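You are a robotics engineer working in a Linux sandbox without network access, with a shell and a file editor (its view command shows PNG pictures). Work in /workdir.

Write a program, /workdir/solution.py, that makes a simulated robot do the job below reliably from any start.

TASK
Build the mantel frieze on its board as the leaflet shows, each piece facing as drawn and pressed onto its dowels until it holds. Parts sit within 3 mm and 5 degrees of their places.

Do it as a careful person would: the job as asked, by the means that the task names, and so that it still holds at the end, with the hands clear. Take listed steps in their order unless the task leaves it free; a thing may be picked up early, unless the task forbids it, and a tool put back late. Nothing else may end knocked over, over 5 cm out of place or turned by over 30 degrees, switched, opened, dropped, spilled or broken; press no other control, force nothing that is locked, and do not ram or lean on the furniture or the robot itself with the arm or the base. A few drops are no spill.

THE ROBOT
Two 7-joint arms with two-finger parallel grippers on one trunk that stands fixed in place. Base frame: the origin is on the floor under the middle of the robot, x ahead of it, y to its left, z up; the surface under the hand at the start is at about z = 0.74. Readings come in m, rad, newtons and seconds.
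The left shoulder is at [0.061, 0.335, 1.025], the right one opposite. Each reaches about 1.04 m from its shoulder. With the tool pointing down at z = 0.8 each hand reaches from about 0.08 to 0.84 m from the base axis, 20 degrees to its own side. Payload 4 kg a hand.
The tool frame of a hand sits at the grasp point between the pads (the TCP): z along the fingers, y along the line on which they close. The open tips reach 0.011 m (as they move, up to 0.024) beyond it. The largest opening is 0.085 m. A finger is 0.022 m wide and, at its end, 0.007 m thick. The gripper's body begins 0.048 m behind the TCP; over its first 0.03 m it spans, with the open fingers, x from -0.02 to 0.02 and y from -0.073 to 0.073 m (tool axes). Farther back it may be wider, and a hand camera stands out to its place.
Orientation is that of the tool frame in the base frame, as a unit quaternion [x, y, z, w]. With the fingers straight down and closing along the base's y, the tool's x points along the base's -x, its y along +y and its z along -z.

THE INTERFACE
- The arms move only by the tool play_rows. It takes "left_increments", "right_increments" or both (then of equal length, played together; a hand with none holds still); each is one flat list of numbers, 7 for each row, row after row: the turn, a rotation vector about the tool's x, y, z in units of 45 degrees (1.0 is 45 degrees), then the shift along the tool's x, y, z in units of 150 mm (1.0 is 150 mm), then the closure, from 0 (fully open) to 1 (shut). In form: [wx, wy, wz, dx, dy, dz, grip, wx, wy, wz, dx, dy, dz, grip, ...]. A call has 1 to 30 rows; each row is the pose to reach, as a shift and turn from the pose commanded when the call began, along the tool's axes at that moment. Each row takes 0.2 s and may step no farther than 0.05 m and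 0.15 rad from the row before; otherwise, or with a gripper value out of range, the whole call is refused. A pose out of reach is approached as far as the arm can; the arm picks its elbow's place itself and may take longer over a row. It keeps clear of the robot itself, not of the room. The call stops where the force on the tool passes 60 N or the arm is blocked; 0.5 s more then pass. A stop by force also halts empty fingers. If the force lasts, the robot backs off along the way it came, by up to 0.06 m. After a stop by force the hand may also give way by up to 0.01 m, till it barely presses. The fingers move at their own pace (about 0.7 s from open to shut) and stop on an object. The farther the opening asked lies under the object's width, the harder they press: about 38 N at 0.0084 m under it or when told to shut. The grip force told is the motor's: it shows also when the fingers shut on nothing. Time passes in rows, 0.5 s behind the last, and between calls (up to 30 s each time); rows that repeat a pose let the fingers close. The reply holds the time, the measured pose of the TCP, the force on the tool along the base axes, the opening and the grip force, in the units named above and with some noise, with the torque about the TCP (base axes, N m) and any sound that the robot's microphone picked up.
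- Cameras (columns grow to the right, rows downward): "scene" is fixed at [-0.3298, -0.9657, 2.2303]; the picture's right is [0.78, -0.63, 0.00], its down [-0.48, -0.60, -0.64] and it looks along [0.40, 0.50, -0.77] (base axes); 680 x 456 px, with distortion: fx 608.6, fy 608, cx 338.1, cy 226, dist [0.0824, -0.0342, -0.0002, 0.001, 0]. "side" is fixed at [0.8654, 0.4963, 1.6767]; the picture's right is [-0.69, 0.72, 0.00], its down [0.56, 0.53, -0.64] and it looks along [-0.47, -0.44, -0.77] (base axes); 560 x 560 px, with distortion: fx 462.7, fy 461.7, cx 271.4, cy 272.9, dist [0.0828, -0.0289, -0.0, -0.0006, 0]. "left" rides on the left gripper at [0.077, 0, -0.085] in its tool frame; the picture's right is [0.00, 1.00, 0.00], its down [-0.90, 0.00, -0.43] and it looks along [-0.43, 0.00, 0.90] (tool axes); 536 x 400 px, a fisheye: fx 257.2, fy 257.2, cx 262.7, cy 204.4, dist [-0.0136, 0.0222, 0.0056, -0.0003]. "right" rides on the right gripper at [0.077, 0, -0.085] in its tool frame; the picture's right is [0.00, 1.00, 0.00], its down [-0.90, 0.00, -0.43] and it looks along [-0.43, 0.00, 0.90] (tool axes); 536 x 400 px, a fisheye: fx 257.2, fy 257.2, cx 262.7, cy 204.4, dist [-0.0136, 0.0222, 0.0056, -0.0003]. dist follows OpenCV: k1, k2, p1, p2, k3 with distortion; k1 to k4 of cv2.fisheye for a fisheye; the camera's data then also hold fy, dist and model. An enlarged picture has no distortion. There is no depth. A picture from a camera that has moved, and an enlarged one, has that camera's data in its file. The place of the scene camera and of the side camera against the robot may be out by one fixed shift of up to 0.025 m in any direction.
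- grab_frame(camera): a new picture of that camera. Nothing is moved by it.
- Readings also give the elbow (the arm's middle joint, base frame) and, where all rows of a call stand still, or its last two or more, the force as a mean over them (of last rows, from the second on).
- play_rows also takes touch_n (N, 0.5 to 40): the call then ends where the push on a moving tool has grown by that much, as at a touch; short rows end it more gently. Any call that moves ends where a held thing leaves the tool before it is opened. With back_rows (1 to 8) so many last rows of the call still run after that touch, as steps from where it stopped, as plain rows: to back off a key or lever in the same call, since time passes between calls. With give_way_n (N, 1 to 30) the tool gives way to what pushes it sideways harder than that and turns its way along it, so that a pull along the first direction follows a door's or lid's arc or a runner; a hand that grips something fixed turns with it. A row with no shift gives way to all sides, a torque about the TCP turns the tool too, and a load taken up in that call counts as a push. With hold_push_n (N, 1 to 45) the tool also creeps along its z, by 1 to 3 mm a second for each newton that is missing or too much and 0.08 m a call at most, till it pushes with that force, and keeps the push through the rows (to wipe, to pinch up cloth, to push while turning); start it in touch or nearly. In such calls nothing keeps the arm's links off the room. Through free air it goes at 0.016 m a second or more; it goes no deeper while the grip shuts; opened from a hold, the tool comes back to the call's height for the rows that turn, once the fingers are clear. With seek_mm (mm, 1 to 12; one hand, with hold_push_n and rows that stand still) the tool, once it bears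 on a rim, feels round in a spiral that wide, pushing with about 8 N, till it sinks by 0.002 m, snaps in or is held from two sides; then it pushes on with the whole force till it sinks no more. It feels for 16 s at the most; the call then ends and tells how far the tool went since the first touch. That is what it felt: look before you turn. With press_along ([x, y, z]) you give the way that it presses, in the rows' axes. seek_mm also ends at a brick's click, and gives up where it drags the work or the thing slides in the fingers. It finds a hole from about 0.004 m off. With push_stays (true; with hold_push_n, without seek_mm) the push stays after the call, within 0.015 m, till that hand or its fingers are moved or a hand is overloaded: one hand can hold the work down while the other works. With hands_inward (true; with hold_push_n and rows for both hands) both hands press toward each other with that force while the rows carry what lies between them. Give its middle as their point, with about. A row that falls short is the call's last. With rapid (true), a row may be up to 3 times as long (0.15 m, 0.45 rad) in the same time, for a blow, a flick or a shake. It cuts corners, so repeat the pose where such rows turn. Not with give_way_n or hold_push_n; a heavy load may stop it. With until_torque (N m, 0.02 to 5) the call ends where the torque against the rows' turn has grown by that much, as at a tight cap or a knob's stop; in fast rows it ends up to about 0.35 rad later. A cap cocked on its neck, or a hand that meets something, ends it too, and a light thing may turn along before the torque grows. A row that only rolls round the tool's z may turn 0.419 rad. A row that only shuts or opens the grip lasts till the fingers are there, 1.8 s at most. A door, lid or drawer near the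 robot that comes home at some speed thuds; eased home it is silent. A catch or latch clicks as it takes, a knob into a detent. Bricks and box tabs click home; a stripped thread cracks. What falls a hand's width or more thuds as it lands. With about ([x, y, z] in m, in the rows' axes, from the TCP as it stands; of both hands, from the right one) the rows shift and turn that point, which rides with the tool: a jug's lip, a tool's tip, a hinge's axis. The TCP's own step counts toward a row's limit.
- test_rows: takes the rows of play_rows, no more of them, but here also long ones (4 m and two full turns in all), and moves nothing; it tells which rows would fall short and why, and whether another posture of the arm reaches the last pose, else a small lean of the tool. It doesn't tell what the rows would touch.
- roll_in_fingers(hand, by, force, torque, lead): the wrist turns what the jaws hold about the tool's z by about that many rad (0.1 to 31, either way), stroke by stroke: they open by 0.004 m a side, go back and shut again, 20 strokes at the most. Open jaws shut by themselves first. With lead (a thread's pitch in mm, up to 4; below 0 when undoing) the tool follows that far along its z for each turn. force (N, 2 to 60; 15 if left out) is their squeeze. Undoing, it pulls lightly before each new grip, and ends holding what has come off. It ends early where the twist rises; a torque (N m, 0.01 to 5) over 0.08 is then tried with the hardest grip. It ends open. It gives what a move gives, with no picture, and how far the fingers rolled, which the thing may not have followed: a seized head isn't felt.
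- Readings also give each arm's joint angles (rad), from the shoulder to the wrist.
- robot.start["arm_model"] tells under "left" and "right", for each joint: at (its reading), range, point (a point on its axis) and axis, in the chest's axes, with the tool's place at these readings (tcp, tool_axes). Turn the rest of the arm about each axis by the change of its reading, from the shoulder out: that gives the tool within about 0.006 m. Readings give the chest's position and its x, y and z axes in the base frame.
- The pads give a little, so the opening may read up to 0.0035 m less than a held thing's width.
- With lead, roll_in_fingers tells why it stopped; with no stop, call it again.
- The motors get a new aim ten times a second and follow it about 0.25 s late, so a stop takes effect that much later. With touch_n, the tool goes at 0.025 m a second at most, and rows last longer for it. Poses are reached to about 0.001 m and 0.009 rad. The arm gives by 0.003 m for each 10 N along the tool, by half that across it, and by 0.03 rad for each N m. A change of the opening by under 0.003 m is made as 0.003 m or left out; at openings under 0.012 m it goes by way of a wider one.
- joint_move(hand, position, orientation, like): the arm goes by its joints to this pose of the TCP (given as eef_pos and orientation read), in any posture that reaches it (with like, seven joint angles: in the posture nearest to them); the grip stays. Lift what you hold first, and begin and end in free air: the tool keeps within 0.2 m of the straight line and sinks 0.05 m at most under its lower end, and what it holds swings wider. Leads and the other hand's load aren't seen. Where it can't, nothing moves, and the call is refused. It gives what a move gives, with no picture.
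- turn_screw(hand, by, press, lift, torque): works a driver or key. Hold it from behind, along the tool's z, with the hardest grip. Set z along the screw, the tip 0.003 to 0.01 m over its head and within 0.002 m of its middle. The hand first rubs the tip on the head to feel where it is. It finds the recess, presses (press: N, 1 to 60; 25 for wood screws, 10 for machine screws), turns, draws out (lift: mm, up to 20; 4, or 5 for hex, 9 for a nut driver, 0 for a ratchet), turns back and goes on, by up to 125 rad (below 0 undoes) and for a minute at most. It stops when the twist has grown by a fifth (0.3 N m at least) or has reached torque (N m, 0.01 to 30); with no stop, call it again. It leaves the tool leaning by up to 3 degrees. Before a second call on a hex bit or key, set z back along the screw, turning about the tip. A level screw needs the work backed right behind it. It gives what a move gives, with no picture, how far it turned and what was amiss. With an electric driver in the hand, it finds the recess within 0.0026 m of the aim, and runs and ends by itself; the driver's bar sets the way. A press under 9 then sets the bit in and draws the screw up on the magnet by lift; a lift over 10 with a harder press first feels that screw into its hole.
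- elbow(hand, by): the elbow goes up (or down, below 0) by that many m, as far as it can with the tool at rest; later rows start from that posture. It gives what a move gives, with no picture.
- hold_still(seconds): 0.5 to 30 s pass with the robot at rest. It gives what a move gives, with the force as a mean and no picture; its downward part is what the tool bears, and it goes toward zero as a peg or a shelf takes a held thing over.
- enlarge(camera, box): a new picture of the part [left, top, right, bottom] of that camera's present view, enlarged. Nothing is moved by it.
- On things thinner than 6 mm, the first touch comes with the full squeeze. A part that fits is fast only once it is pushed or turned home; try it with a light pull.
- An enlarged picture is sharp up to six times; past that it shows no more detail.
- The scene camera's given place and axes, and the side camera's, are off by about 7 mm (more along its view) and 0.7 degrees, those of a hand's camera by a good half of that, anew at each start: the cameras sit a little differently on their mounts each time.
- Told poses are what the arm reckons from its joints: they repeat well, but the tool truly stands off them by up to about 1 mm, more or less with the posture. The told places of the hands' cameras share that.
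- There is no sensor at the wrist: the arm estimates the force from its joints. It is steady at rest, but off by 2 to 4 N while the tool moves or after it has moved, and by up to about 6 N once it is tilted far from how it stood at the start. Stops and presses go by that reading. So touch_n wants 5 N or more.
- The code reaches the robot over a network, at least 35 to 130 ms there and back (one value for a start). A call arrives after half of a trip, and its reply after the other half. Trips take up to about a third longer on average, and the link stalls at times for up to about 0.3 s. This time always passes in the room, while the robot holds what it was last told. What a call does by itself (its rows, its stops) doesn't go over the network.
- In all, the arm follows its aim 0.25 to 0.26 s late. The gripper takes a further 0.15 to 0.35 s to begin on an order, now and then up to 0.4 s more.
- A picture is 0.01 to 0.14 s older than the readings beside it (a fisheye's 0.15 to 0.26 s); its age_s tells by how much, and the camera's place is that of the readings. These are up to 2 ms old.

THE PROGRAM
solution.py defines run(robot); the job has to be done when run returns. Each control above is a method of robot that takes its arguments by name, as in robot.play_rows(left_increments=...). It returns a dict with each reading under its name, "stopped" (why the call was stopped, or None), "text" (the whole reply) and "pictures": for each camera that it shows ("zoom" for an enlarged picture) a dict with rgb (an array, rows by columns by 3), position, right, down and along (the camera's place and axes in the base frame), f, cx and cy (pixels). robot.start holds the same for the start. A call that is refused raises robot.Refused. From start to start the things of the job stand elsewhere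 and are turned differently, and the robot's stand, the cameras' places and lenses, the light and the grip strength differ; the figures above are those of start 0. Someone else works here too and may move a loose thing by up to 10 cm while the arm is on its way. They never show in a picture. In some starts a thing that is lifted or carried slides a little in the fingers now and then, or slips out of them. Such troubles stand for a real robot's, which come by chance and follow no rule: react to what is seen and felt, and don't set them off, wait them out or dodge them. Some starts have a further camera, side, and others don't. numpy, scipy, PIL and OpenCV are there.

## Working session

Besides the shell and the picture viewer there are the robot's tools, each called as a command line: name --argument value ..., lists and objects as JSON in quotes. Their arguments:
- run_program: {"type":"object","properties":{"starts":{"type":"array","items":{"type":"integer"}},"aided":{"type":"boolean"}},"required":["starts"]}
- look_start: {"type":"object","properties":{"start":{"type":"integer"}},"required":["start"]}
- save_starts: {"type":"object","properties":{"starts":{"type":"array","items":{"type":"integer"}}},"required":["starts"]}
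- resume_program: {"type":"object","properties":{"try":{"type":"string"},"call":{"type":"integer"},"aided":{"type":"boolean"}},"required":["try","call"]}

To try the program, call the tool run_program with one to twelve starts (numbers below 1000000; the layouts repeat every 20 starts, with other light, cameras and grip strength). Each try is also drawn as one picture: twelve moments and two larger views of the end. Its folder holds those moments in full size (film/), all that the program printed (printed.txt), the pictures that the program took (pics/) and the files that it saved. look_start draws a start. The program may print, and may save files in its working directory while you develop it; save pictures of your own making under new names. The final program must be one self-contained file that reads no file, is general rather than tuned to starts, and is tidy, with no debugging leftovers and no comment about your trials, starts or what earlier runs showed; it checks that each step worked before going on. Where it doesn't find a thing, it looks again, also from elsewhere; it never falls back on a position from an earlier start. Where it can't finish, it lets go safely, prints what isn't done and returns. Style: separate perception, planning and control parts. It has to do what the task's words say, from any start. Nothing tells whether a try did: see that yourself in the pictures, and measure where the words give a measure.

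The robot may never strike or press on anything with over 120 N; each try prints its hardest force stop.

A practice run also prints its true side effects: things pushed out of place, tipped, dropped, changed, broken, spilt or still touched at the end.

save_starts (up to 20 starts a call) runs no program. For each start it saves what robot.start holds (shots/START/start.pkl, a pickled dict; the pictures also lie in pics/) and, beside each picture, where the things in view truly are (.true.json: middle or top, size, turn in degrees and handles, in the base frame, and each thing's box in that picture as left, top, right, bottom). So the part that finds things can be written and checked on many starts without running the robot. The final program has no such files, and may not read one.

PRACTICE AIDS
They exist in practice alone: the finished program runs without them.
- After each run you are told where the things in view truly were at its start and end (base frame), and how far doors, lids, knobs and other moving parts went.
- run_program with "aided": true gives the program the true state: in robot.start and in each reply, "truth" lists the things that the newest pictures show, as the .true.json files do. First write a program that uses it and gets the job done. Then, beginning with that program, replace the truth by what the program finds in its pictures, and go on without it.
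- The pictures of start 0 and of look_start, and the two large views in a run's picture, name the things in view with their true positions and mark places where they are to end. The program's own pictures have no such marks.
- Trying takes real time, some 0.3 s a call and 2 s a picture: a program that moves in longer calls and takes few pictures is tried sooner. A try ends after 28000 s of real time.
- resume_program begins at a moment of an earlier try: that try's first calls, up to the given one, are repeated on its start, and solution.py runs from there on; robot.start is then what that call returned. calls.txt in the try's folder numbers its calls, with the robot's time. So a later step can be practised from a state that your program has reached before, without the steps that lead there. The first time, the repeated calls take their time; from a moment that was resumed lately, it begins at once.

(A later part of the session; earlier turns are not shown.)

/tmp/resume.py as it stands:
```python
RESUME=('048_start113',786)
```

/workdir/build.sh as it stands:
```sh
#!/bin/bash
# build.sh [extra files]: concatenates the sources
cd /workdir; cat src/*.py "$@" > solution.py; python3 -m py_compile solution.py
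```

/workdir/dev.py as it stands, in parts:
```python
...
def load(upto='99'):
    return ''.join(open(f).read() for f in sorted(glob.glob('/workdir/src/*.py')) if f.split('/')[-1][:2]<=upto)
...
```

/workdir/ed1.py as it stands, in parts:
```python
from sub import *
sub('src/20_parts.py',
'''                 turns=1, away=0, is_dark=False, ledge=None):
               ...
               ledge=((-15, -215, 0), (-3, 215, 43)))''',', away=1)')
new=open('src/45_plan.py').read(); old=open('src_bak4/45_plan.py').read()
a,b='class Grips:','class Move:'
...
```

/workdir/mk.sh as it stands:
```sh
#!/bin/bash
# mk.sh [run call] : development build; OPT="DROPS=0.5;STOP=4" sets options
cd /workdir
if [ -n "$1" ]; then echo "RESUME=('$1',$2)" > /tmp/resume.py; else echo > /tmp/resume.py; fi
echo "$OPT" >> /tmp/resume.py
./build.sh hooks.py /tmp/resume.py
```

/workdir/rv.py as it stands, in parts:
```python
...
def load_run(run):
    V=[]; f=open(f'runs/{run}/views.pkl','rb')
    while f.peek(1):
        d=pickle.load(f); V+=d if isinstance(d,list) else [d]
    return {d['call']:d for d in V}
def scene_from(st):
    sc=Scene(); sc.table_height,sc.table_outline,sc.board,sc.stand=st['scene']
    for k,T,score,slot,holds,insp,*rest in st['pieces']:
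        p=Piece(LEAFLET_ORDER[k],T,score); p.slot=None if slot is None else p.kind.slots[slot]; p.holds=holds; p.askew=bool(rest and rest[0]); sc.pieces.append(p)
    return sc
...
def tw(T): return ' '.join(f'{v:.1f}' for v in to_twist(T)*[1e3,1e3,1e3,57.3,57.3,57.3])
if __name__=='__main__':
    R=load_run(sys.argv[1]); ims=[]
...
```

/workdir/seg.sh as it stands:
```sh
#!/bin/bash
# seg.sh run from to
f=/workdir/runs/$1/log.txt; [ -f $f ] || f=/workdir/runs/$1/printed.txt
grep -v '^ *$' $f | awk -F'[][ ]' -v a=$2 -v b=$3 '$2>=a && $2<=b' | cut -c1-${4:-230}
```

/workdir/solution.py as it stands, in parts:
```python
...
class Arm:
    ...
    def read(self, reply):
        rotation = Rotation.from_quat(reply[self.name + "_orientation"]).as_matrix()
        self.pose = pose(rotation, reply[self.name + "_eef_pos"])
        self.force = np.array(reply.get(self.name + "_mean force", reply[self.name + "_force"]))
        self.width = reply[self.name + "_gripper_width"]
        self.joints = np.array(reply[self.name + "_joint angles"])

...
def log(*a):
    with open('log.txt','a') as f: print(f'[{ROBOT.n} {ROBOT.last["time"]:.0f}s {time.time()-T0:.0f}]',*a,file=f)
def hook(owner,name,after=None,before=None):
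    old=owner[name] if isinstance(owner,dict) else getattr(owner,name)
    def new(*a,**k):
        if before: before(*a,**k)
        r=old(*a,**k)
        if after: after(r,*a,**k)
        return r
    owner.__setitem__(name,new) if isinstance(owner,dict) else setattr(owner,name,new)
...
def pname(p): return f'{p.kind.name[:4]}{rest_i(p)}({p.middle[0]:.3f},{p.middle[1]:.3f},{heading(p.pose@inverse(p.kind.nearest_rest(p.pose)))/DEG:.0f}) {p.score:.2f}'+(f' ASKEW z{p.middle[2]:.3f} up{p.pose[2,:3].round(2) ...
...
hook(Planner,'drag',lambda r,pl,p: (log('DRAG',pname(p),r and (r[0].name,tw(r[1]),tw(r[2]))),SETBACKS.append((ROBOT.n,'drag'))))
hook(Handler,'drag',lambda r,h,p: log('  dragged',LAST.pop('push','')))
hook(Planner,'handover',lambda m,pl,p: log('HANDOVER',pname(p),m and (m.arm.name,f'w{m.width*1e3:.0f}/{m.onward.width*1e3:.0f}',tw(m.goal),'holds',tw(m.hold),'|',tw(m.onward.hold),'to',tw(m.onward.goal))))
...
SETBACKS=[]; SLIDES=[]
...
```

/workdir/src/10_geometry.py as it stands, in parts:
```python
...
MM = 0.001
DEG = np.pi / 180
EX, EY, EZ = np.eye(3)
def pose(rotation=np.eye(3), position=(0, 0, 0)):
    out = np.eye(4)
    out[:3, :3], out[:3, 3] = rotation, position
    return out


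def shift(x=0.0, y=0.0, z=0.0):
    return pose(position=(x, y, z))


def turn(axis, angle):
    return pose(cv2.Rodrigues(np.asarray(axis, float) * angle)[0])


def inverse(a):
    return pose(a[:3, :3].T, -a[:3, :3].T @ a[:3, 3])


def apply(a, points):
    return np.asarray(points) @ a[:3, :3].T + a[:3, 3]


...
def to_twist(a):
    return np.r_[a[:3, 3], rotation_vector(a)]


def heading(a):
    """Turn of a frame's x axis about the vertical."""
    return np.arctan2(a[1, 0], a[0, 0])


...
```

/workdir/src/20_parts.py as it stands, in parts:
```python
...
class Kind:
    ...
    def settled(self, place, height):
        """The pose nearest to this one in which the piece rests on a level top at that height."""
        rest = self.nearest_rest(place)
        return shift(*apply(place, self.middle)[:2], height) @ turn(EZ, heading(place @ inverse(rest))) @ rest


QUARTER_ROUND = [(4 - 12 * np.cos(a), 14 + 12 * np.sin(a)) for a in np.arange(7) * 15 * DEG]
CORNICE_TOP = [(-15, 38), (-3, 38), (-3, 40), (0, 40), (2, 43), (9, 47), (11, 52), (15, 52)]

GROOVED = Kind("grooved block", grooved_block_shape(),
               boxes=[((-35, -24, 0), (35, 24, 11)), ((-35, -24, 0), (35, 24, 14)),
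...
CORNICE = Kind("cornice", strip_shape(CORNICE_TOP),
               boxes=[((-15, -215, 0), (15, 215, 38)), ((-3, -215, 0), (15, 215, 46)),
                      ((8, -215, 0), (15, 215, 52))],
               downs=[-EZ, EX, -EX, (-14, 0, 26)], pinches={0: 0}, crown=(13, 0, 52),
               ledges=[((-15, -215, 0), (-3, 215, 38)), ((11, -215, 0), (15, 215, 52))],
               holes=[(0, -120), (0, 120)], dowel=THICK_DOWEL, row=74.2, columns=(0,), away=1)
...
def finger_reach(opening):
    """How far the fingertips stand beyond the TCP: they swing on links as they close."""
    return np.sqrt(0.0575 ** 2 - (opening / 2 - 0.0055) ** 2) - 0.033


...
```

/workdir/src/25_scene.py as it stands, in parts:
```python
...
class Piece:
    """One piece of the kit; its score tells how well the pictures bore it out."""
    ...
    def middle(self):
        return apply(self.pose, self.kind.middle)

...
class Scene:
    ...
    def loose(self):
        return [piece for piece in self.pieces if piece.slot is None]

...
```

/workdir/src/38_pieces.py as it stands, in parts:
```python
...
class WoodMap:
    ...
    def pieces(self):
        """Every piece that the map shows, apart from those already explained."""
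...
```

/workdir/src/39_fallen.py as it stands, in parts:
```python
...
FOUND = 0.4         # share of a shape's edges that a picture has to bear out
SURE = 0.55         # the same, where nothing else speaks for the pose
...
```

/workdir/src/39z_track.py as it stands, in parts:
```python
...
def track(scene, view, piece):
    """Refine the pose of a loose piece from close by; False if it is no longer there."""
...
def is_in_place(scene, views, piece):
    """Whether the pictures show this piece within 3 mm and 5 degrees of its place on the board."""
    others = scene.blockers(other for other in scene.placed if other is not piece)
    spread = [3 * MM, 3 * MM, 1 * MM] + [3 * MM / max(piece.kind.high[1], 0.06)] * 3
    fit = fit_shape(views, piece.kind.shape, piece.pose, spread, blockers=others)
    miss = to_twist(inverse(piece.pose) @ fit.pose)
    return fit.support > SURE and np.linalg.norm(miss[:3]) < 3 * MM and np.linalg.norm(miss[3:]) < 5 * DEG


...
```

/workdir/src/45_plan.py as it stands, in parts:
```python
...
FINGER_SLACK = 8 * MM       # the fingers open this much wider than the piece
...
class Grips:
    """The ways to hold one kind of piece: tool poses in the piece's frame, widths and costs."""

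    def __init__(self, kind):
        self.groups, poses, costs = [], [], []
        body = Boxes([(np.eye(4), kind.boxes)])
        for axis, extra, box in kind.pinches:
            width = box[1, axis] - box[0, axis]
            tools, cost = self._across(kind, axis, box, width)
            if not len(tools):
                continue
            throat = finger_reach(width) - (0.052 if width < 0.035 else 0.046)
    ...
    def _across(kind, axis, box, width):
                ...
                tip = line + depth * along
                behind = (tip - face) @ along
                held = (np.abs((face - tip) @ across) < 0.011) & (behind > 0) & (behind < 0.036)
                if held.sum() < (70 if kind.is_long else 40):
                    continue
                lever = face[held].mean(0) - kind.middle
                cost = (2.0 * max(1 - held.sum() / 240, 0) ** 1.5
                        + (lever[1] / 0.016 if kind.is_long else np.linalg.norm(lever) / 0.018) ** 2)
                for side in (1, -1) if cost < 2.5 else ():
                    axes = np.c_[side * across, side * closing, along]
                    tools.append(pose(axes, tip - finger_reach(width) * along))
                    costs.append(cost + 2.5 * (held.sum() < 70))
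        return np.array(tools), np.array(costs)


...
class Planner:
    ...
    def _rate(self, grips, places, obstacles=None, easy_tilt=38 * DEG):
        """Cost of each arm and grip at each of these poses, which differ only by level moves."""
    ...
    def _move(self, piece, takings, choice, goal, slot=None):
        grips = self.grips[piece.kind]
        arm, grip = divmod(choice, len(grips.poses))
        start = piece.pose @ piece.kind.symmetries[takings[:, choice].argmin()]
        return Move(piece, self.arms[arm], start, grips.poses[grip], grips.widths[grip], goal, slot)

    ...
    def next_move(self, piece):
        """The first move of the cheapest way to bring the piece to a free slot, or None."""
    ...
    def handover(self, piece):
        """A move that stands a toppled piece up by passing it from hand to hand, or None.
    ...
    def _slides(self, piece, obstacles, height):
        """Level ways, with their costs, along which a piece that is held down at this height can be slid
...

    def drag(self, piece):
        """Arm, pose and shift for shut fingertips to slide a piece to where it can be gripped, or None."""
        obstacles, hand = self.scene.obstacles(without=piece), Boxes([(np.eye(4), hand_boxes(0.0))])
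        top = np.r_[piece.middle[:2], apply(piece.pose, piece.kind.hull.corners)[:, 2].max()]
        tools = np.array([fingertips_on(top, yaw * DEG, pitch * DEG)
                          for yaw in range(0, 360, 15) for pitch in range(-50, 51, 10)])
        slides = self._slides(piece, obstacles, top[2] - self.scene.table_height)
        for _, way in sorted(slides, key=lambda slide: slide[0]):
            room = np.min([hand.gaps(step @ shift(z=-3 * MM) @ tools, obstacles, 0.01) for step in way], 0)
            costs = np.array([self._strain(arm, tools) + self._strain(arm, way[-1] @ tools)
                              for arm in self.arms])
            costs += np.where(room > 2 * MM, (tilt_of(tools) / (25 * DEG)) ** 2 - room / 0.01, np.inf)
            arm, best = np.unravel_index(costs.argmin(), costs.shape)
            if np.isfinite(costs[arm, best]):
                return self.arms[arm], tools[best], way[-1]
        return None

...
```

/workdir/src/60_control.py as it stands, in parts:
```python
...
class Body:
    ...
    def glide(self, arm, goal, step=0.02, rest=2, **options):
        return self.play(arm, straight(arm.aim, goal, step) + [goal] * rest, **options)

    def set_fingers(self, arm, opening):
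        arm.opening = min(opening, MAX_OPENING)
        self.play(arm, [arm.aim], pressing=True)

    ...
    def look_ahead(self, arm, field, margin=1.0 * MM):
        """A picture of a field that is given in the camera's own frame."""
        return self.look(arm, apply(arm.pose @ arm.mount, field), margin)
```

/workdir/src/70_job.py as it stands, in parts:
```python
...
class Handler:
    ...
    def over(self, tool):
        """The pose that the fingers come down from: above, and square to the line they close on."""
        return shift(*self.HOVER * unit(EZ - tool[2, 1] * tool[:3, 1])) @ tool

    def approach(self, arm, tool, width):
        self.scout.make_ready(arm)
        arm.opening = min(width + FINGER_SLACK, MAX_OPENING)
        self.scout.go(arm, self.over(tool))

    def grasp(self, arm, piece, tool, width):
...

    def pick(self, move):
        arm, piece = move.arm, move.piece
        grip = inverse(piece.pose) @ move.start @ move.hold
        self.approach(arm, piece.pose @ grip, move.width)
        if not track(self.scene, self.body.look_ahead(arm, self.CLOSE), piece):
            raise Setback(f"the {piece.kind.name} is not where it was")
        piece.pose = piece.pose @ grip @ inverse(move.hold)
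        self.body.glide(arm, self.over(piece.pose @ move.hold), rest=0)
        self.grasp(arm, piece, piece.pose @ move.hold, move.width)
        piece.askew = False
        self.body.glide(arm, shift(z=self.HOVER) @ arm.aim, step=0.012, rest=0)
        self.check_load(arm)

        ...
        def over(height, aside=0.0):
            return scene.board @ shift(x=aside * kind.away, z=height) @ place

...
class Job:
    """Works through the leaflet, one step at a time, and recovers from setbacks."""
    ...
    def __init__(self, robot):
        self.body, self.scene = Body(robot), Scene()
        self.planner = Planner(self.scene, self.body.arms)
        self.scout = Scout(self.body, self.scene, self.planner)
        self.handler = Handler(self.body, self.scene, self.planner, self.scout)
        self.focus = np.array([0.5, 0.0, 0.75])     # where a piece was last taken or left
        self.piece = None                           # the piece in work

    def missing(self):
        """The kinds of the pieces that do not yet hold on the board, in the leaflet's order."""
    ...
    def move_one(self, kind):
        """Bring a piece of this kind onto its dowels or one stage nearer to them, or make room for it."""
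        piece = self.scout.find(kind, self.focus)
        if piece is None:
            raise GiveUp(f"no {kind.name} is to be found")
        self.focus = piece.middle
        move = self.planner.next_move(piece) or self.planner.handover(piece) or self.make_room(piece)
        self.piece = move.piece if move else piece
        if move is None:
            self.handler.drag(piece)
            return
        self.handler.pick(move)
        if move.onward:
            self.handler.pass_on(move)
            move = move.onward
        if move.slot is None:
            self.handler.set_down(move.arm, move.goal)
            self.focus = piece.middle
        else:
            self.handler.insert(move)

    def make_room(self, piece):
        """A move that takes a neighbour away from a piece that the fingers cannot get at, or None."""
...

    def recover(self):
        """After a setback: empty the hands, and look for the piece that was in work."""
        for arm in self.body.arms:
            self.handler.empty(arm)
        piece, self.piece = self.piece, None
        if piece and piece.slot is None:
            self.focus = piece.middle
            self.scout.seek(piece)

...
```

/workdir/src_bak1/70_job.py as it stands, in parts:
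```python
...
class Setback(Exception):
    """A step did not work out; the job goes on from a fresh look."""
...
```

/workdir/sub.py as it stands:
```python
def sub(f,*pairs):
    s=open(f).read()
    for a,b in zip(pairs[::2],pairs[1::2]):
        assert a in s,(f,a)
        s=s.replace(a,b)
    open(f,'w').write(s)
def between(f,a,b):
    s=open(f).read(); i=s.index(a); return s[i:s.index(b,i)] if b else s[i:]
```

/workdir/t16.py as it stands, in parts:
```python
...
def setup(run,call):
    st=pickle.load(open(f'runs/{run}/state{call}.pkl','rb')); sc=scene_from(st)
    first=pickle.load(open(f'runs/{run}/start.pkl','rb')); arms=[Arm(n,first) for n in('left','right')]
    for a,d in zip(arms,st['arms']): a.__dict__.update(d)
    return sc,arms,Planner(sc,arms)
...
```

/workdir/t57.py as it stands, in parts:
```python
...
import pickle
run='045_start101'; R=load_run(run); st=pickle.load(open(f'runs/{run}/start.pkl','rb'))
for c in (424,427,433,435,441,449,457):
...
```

```bash
cd /workdir; ./seg.sh 048_start115 690 800 260 | grep -v "review\|held\|window"; for r in runs/04[458]_start*; do echo -n "$(basename $r | cut -c5-): "; grep "slipped" $r/log.txt | awk '{printf "%s%s ",$1,$6}' ; echo -n "; "; done | fold -w 220; echo; head -c 600 runs/048_start113/calls.txt; sed -n 745,749p runs/048_start113/calls.txt | cut -c1-400
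```

```text
[693 1255s 939] refresh [0, 0, 0, 0, 0, 0, 1] corn0(0.466,-0.056,-0) 1.66
[695 1260s 942] profile corn0(0.466,-0.056,-0) 1.66 share 1.00
[695 1260s 943] MOVE cornice right w30 tilt 8/7 to [ 0.684 -0.05   0.759] slot q [-0.822  0.688 -0.372]
[698 1268s 947] track True 0.32 2.3 -1.9 -0.5 0.0 -0.1 -0.0
[702 1274s 950]   picked w30.0 [-0.8  0.4 -4.4]
[703 1276s 951] SETBACK the cornice slipped out of the fingers [0.0, 0.0]
[709 1290s 958] refresh [0, 0, 0, 0, 0, 0, 1] corn0(0.467,-0.053,0) 1.65
[709 1290s 958] == checkpoint cornice
[714 1304s 969] refresh [0, 0, 0, 0, 0, 0, 1] corn0(0.466,-0.055,0) 1.50
[716 1309s 972] profile corn0(0.466,-0.055,0) 1.50 share 1.00
[716 1309s 972] MOVE cornice right w30 tilt 8/7 to [ 0.684 -0.05   0.759] slot q [-0.826  0.691 -0.38 ]
[719 1317s 976] track True 0.82 -0.5 -1.9 0.1 0.0 -0.0 -0.0
[723 1323s 979]   picked w30.0 [-1.1  0.  -4.9]
[724 1325s 980] SETBACK the cornice slipped out of the fingers [0.0, 0.0]
[730 1340s 988] refresh [0, 0, 0, 0, 0, 0, 1] corn0(0.471,-0.062,-177) 0.09
[730 1340s 988] == checkpoint cornice
[735 1352s 995] refresh [0, 0, 0, 0, 0, 0, 1] corn2(0.458,-0.054,3) 0.76
[737 1358s 998] profile corn2(0.458,-0.054,3) 0.76 share 1.00
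[737 1358s 1006] HANDOVER corn2(0.458,-0.054,3) 0.76 ('right', 'w52/30', '533.6 -14.1 892.5 -14.1 -49.2 -56.2', 'holds', '25.9 -13.2 26.0 61.5 -80.2 -80.2', '|', '0.0 21.4 44.1 110.4 110.4 -29.6', 'to', '429.0 -33.0 739.6 0.0 0.0 -179.9')
[739 1370s 1011] track True 0.99 0.0 -1.4 0.6 -0.0 0.0 0.0
[743 1376s 1014]   picked w52.0 [-0.1  0.  -5.1]
[750 1392s 1024]   both hold 0.03 [0.47 0.57 2.32] [ 0.2   0.46 -4.56]
[759 1416s 1039]   release 
[761 1418s 1040] == checkpoint cornice
[766 1431s 1045] refresh [0, 0, 0, 0, 0, 0, 1] corn0(0.427,-0.034,-180) 0.96
[768 1436s 1048] profile corn0(0.428,-0.034,180) 0.96 share 1.00
[768 1436s 1048] MOVE cornice right w30 tilt 8/7 to [ 0.684 -0.05   0.759] slot q [-0.859  0.641 -0.403]
[771 1444s 1052] track True 0.47 -0.8 1.9 0.2 0.0 0.0 0.5
[775 1450s 1055]   picked w30.0 [-1.   1.1 -4.1]
[790 1474s 1076]   slide   811.1:-1,0,1
[792 1474s 1078]   release 
start80: ; start81: ; start82: [92grooved ; start83: ; start84: [120grooved [302dark ; start85: [694tall ; start86: ; start87: ; start88: ; start89: [95grooved [309dark [461toothed [794tall ; start90: [73grooved [157groo
ved [522rounded [765tall ; start91: ; start100: [93grooved ; start101: ; start102: [674tall ; start103: ; start92: ; start93: ; start94: [271rosette [656tall ; start95: [208rosette [323toothed [324toothed [509tall [570ta
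ll ; start96: [91grooved [697tall [728tall ; start97: [132grooved ; start98: ; start99: [668tall ; start104: ; start105: ; start106: ; start107: ; start108: ; start109: [520tall [704tall ; start110: ; start111: ; start11
2: ; start113: [748cornice [768cornice [1447cornice ; start114: ; start115: [164grooved [587tall [703cornice [724cornice ; 
1 6.7 s play_rows
2 9.9 s play_rows
3 14.6 s play_rows
4 19.1 s play_rows
5 23.7 s play_rows
6 23.8 s enlarge
7 28.4 s play_rows
8 32.9 s play_rows
9 37.3 s play_rows
10 37.4 s enlarge
11 42.0 s play_rows
12 45.7 s play_rows
13 45.8 s enlarge
14 50.0 s play_rows
15 50.1 s enlarge
16 53.7 s play_rows
17 58.2 s play_rows
18 61.6 s play_rows
19 61.7 s enlarge
20 66.3 s play_rows
21 70.9 s play_rows
22 75.2 s play_rows
23 75.3 s enlarge
24 79.9 s play_rows
25 83.7 s play_rows
26 83.8 s enlarge
27 88.0 s play_rows
28 88.0 s enlarge
29 93.5 s play_rows
30 93.5 s enlarge
31 98.7 s play_rows
32 99.7 s745 1393.7 s play_rows
746 1394.8 s play_rows
747 1396.0 s play_rows
748 1397.7 s play_rows
749 1398.4 s play_rows
```

```bash
cd /workdir; cp src_bak6/20_parts.py src_bak6/45_plan.py src/; python3 - <<'E'
from sub import *
sub('src/45_plan.py','''                for side in (1, -1) if cost < 2.5 else ():
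                    axes = np.c_[side * across, side * closing, along]
                    tools.append(pose(axes, tip - finger_reach(width) * along))
                    costs.append(cost + 2.5 * (held.sum() < 70))
''','''                on_slope = kind is CORNICE and axis == 2 and (face[held, 0] > CORNICE_CREST).sum() < 8
                for side in (1, -1) if cost < 2.5 else ():
                    axes = np.c_[side * across, side * closing, along]
                    tools.append(pose(axes, tip - finger_reach(width) * along))
                    costs.append(np.inf if on_slope else cost + 2.5 * (held.sum() < 70))
''','''    """The ways to hold one kind of piece: tool poses in the piece's frame, widths and costs."""
''','''    """The ways to hold one kind of piece: tool poses in the piece's frame, widths and costs.
    The cost is infinite for a grip that will not do for lifting."""
''','''    def drag(self, piece):
''','''    def pull(self, piece):
        """A move that slides a piece, by any grip at all, to where there is room for a firm one, or None."""
        obstacles, grips = self.scene.obstacles(without=piece), self.grips[piece.kind]
        if not np.isfinite(self._rate(grips, [piece.pose], obstacles)).any():
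            return None
        tips = apply(piece.pose, grips.poses[:, :3, 3] + grips.poses[:, :3, 2] * 0.02)
        gripping = np.tile(tips[:, 2] / 0.01 + np.linalg.norm(tips - piece.middle, axis=1) / 0.02, 2)
        for _, way in sorted(self._slides(piece, obstacles, 0.0), key=lambda slide: slide[0]):
            costs = self._rate(grips, way @ piece.pose, obstacles).max(0) + gripping
            if np.isfinite(costs.min()):
                return self._move(piece, costs[None], costs.argmin(), way[-1] @ piece.pose)
        return None

    def drag(self, piece):
''')
sub('src/20_parts.py','''(11, 52), (15, 52)]
''','''(11, 52), (15, 52)]
CORNICE_CREST = 11 * MM     # from this x on, its top is flat
''')
sub('src/70_job.py',between('src/70_job.py','    def pick(self, move):','        piece.askew = False\n'),'''    def reach_for(self, move):
        """Bring the open fingers just over the piece, by a last look at it; returns the pose to grip in."""
        arm, piece = move.arm, move.piece
        grip = inverse(piece.pose) @ move.start @ move.hold
        self.approach(arm, piece.pose @ grip, move.width)
        if not track(self.scene, self.body.look_ahead(arm, self.CLOSE), piece):
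            raise Setback(f"the {piece.kind.name} is not where it was")
        piece.pose = piece.pose @ grip @ inverse(move.hold)
        self.body.glide(arm, self.over(piece.pose @ move.hold), rest=0)
        return piece.pose @ move.hold

    def pick(self, move):
        arm, piece = move.arm, move.piece
        self.grasp(arm, piece, self.reach_for(move), move.width)
''','''    def drag(self, piece):
''','''    def pull(self, move):
        """Pinch a piece that cannot be lifted where it lies, and slide it over the table."""
        arm, way = move.arm, move.goal @ inverse(move.start)
        self.body.glide(arm, self.reach_for(move), step=0.005, touch_n=9)
        self.body.set_fingers(arm, 0.0)
        self.body.glide(arm, shift(z=2 * MM) @ way @ arm.aim, step=0.005, touch_n=20)
        move.piece.pose = arm.pose @ inverse(move.hold)
        self.body.set_fingers(arm, move.width + FINGER_SLACK)
        self.body.glide(arm, self.over(arm.aim), step=0.008)

    def drag(self, piece):
''','''        if move is None:
            self.handler.drag(piece)
            return
''','''        if move is None:
            self.dislodge(piece)
            return
''','''    def recover(self):
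''','''    def dislodge(self, piece):
        """Slide a piece that cannot be picked up where it lies."""
        move = self.planner.pull(piece)
        if move:
            self.handler.pull(move)
        else:
            self.handler.drag(piece)

    def recover(self):
''')
sub('hooks.py',"hook(Handler,'drag',","hook(Planner,'pull',lambda m,pl,p: (log('PULL',pname(p),m and (m.arm.name,tw(m.hold),tw(m.goal@inverse(m.start)))),m and SETBACKS.append((ROBOT.n,'pull'))))\nhook(Handler,'pull',lambda r,h,m: log('  pulled',pname(m.piece)))\nhook(Handler,'drag',")
E
cat > t61.py <<'E'
from rv import *
class A: pass
def job_from(run,call):
    st=pickle.load(open(f'runs/{run}/state{call}.pkl','rb')); first=pickle.load(open(f'runs/{run}/start.pkl','rb'))
    r=A(); r.start=first; job=Job(r); sc=scene_from(st); job.scene.__dict__.update(sc.__dict__)
    for a,d in zip(job.body.arms,st['arms']): d.pop('home',0); a.__dict__.update(d)
    return job
if __name__=='__main__':
    job=job_from('048_start113',786); pl=job.planner; p=job.scene.loose[0]
    def show(m): return m and (m.arm.name,round(m.width*1e3),tw(m.hold),tw(m.goal),m.onward and tw(m.onward.hold))
    for f in (pl.next_move,pl.handover,pl.pull):
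        t=time.time(); m=f(p); print(f.__name__,show(m),round(time.time()-t))
    print(tw(m.goal@inverse(m.start)))
    p.pose=CORNICE.settled(m.goal,job.scene.table_height); p.askew=False
    for dy,yaw in ((0,0),(0,180),(0.1,20),(-0.2,170)):
        q=Piece(CORNICE,shift(-0.02*(dy!=0),dy)@shift(*p.middle)@turn(EZ,yaw*DEG)@shift(*-p.middle)@p.pose); job.scene.pieces[job.scene.pieces.index(job.scene.loose[0])]=q
        for f in (pl.next_move,pl.handover):
            t=time.time(); m=f(q); print(dy,yaw,f.__name__,show(m),round(time.time()-t))
E
python3 t61.py
```

```text
next_move None 0
handover None 0
pull ('left', 52, '-12.5 -7.7 26.0 -72.7 63.7 -63.7', '412.8 -22.7 754.0 0.2 66.0 -0.0', None) 2
-60.0 0.2 0.0 0.0 0.0 0.0
0 0 next_move None 1
0 0 handover ('left', 52, '-10.0 -10.6 26.0 -78.5 52.4 -52.4', '531.5 15.2 891.6 52.0 21.8 -112.1', '0.0 21.4 44.1 110.4 110.4 -29.6') 9
0 180 next_move None 1
0 180 handover ('left', 52, '-9.6 -15.0 26.0 -75.7 58.1 -58.1', '533.6 14.1 892.2 56.3 16.1 -111.4', '0.0 21.4 44.1 110.4 110.4 -29.6') 9
0.1 20 next_move None 1
0.1 20 handover ('left', 52, '-10.0 -10.6 26.0 -78.5 52.4 -52.4', '531.5 15.2 891.6 52.0 21.8 -112.1', '0.0 21.4 44.1 110.4 110.4 -29.6') 8
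-0.2 170 next_move None 1
-0.2 170 handover ('left', 52, '-10.0 -10.6 26.0 57.1 85.5 85.5', '531.5 15.2 891.6 52.0 21.8 -112.1', '0.0 21.4 44.1 110.4 110.4 -29.6') 7
```

```bash
cd /workdir; OPT="PATIENCE=5" ./mk.sh 048_start113 786
```

```text
(no output)
```

resume_program --try "048_start113" --call 786

```text
start 113: the program ran to its end; ended at 1768 s after 106 calls; force stops 0; side effects: none; picture: runs/050_start113/film.png
truly, at the start (base frame, m): grooved block middle [0.428, 0.442, 0.748], turned 136.0 degrees; grooved block middle [0.805, 0.234, 0.748], turned 103.0 degrees; grooved block middle [0.609, 0.426, 0.748], turned 30.0 degrees; grooved block middle [0.614, 0.254, 0.748], turned 1.0 degrees; round rosette middle [0.447, 0.258, 0.747], turned 58.0 degrees; round rosette middle [0.419, 0.345, 0.747], turned 113.0 degrees; round rosette middle [0.519, 0.349, 0.747], turned 128.0 degrees; dark flat band middle [0.353, -0.074, 0.751], turned -87.0 degrees; toothed strip middle [0.376, -0.503, 0.748], turned -139.0 degrees; toothed strip middle [0.613, -0.467, 0.748], turned 66.0 degrees; toothed strip middle [0.714, -0.39, 0.748], turned 108.0 degrees; toothed strip middle [0.491, -0.362, 0.748], turned 130.0 degrees; rounded moulding middle [0.415, -0.053, 0.753], turned -88.0 degrees; tall block middle [0.571, -0.364, 0.747], turned -78.0 degrees; tall block middle [0.371, -0.387, 0.747], turned 97.0 degrees; tall block middle [0.801, -0.298, 0.747], turned 115.0 degrees
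truly, at the end (base frame, m): grooved block middle [0.602, -0.111, 0.767], turned -90.0 degrees; grooved block middle [0.602, -0.231, 0.767], turned -90.0 degrees; grooved block middle [0.602, 0.129, 0.767], turned -90.0 degrees; grooved block middle [0.602, 0.009, 0.767], turned -90.0 degrees; round rosette middle [0.602, -0.171, 0.765], turned 28.0 degrees; round rosette middle [0.602, 0.069, 0.765], turned 107.0 degrees; round rosette middle [0.602, -0.051, 0.765], turned 95.0 degrees; dark flat band middle [0.559, -0.051, 0.769], turned -90.0 degrees; toothed strip middle [0.54, -0.231, 0.766], turned -90.0 degrees; toothed strip middle [0.54, 0.009, 0.766], turned -90.0 degrees; toothed strip middle [0.54, -0.111, 0.766], turned -90.0 degrees; toothed strip middle [0.54, 0.129, 0.766], turned -90.0 degrees; rounded moulding middle [0.646, -0.051, 0.771], turned -90.0 degrees; tall block middle [0.661, -0.111, 0.775], turned -90.0 degrees; tall block middle [0.661, -0.231, 0.775], turned -90.0 degrees; tall block middle [0.661, 0.129, 0.775], turned -90.0 degrees
149s END 18 hold; [(786, 'pull'), 'OK'] slides [] stuck []
```

```bash
cd /workdir; ./seg.sh 050_start113 0 2000 250 | grep -v "review\|checkpoint"
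```

```text
[786 1524s 2] HANDOVER corn1(0.497,-0.023,-0) 0.64 ASKEW z0.765 up[-0.91  0.    0.41] None
[786 1524s 4] PULL corn1(0.497,-0.023,-0) 0.64 ASKEW z0.765 up[-0.91  0.    0.41] ('left', '-12.5 -7.7 26.0 -72.7 63.7 -63.7', '-60.0 0.2 0.0 0.0 0.0 0.0')
[789 1535s 10] track True 0.62 -2.6 0.0 -0.4 0.1 2.2 0.0
[795 1547s 16]   pulled corn1(0.436,-0.023,-0) 0.64 ASKEW z0.767 up[-0.93  0.    0.37]
[800 1559s 22] refresh [0, 0, 0, 0, 0, 0, 1] corn1(0.441,-0.021,-1) 1.56
[802 1563s 25] refresh [0, 0, 0, 0, 0, 0, 1] corn1(0.441,-0.022,-1) 1.64
[806 1575s 31] profile corn1(0.441,-0.022,-1) 1.64 share 1.00
[806 1575s 39] HANDOVER corn1(0.441,-0.022,-1) 1.64 ('left', 'w52/30', '531.5 15.2 891.6 52.0 21.8 -112.1', 'holds', '-10.0 -10.6 26.0 -78.5 52.4 -52.4', '|', '0.0 21.4 44.1 110.4 110.4 -29.6', 'to', '429.0 -78.0 739.3 0.0 0.0 -0.2')
[809 1592s 46] track True 0.75 -0.7 -1.4 0.2 0.2 -0.0 0.0
[813 1598s 50]   picked w52.0 [-0.8 -0.7 -4.6]
[817 1611s 60]   held 0.60 slide 0.3 -0.1 0.8 0.0 0.4 0.3 | at -152.5 64.9 133.2 52.3 21.6 -112.0 | 
[822 1622s 68]   both hold 0.0299 [-0.42  3.38  1.03] [ 0.64  1.35 -4.23]
[829 1643s 82]   held 0.75 slide 0.7 0.2 0.3 0.0 -0.1 0.1 | at -254.4 -28.3 16.1 -0.2 -0.1 -0.2 | 
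[831 1647s 85]   release 
[838 1663s 91] refresh [0, 0, 0, 0, 0, 0, 1] corn0(0.430,-0.078,-0) 1.82
[842 1675s 96] profile corn0(0.430,-0.078,-0) 1.82 share 1.00
[842 1675s 96] MOVE cornice right w30 tilt 8/7 to [ 0.683 -0.051  0.758] slot q [-0.714  0.616 -0.065]
[844 1680s 99] track True 0.86 -0.5 -1.9 0.2 0.0 -0.0 0.1
[848 1686s 102]   picked w29.9 [ 1.   1.3 -7.2]
[853 1696s 112]   held 0.79 slide -2.2 0.2 0.2 -0.0 0.0 0.1 | at 2.1 1.2 48.2 -0.0 -0.1 -0.4 |  B 0.4 -0.5 -0.4 -0.0 0.0 0.0 B 0.8 -0.4 0.2 0.1 0.0 -0.0
[857 1702s 118]   held 0.77 slide 0.1 -0.0 0.1 0.0 -0.1 -0.1 | at 2.2 0.0 10.5 0.0 -0.2 0.1 |  B 0.3 -0.7 -0.1 -0.0 0.0 0.0 B 0.4 -0.8 0.2 0.1 0.0 -0.0
[860 1704s 120]   held 0.76 slide 0.1 -0.0 0.2 -0.0 -0.0 -0.0 | at -0.1 0.1 10.7 0.1 0.3 0.1 |  B 0.3 -0.6 -0.4 -0.0 0.0 0.0 B 0.2 -1.0 0.1 0.0 0.0 -0.0
[862 1707s 122]   slide   810.6:-2,0,0
[864 1707s 124]   held 0.76 slide -0.2 -0.0 -0.2 -0.2 -0.2 -0.2 | at 0.0 0.2 1.1 0.1 0.1 -0.0 |  B 0.3 -0.7 -0.4 -0.0 0.0 0.0 B 0.5 -0.8 0.2 0.1 0.0 -0.0
[864 1707s 124]   release 
[876 1727s 132]    ! None snap
[877 1728s 132]   push True right tilt 8 z0 835.0  836.2:-3,1,4 836.0:-6,-1,11 835.9:-6,-1,16 835.0:-8,-2,21
```

```bash
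cd /workdir; python3 - <<'E'
from sub import *
sub('src/39z_track.py','''    miss = to_twist(inverse(piece.pose) @ fit.pose)
    return fit.support > SURE and np.linalg.norm(miss[:3]) < 3 * MM and np.linalg.norm(miss[3:]) < 5 * DEG
''','''    miss = np.linalg.norm(apply(fit.pose, piece.kind.middle) - piece.middle)
    return fit.support > FOUND and miss < 3 * MM and abs(heading(inverse(piece.pose) @ fit.pose)) < 5 * DEG
''')
sub('src/70_job.py','''        self.piece = None                           # the piece in work
''','''        self.piece = None                           # the piece in work
        self.failed_picks = 0                       # in a row
''','''        move = self.planner.next_move(piece) or self.planner.handover(piece) or self.make_room(piece)
        self.piece = move.piece if move else piece
        if move is None:
            self.dislodge(piece)
            return
        self.handler.pick(move)
''','''        move = self.planner.next_move(piece) or self.planner.handover(piece) or self.make_room(piece)
        if move is None or self.failed_picks >= 4:
            self.piece, self.failed_picks = piece, 0
            self.dislodge(piece)
            return
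        self.piece = move.piece
        self.failed_picks += 1
        self.handler.pick(move)
        self.failed_picks = 0
''')
E
cat > t62.py <<'E'
from t61 import *
import re
for run,call in (('048_start114',636),('044_start91',266),('045_start94',701),('038_start73',960),('038_start73',1018),('038_start79',931),('038_start79',375)):
    R=load_run(run); c=max(k for k in R if k<=call); st=R[c]['state']
    s0=max(int(re.findall(r'(\d+)\.pkl',f)[0]) for f in glob.glob(f'runs/{run}/state*.pkl') if int(re.findall(r'(\d+)\.pkl',f)[0])<=call)
    job=job_from(run,s0)
    line=[l for l in open(f'runs/{run}/log.txt') if l.startswith(f'[{call} ') and 'DRAG' in l][0]
    x,y=map(float,re.findall(r'\(([-\d.]+),([-\d.]+),',line)[0])
    p=min(job.scene.loose,key=lambda p:np.hypot(*(p.middle[:2]-(x,y))))
    t=time.time(); m=job.planner.pull(p)
    print(run,call,s0,p.kind.name,p.middle.round(3),(x,y),m and (m.arm.name,round(m.width*1e3),tw(m.hold),tw(m.goal@inverse(m.start))),round(time.time()-t),flush=True)
E
python3 t62.py
```

```text
048_start114 636 634 tall block [ 0.827 -0.277  0.747] (0.826, -0.277) None 0
044_start91 266 251 dark band [0.386 0.023 0.751] (0.387, 0.024) None 0
045_start94 701 699 tall block [ 0.826 -0.278  0.746] (0.826, -0.278) None 0
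038_start73 960 960 cornice [0.741 0.002 0.761] (0.741, 0.002) None 0
038_start73 1018 1005 cornice [0.715 0.029 0.761] (0.734, 0.011) None 0
038_start79 931 931 cornice [0.723 0.19  0.757] (0.723, 0.19) None 0
038_start79 375 355 dark band [0.439 0.101 0.747] (0.439, 0.101) None 0
```

```bash
cd /workdir; awk 'length>110{print FILENAME": "FNR}' src/*.py; OPT="PATIENCE=16" ./mk.sh; python3 -c "import ast;ast.parse(open('solution.py').read())"
```

```text
(no output)
```

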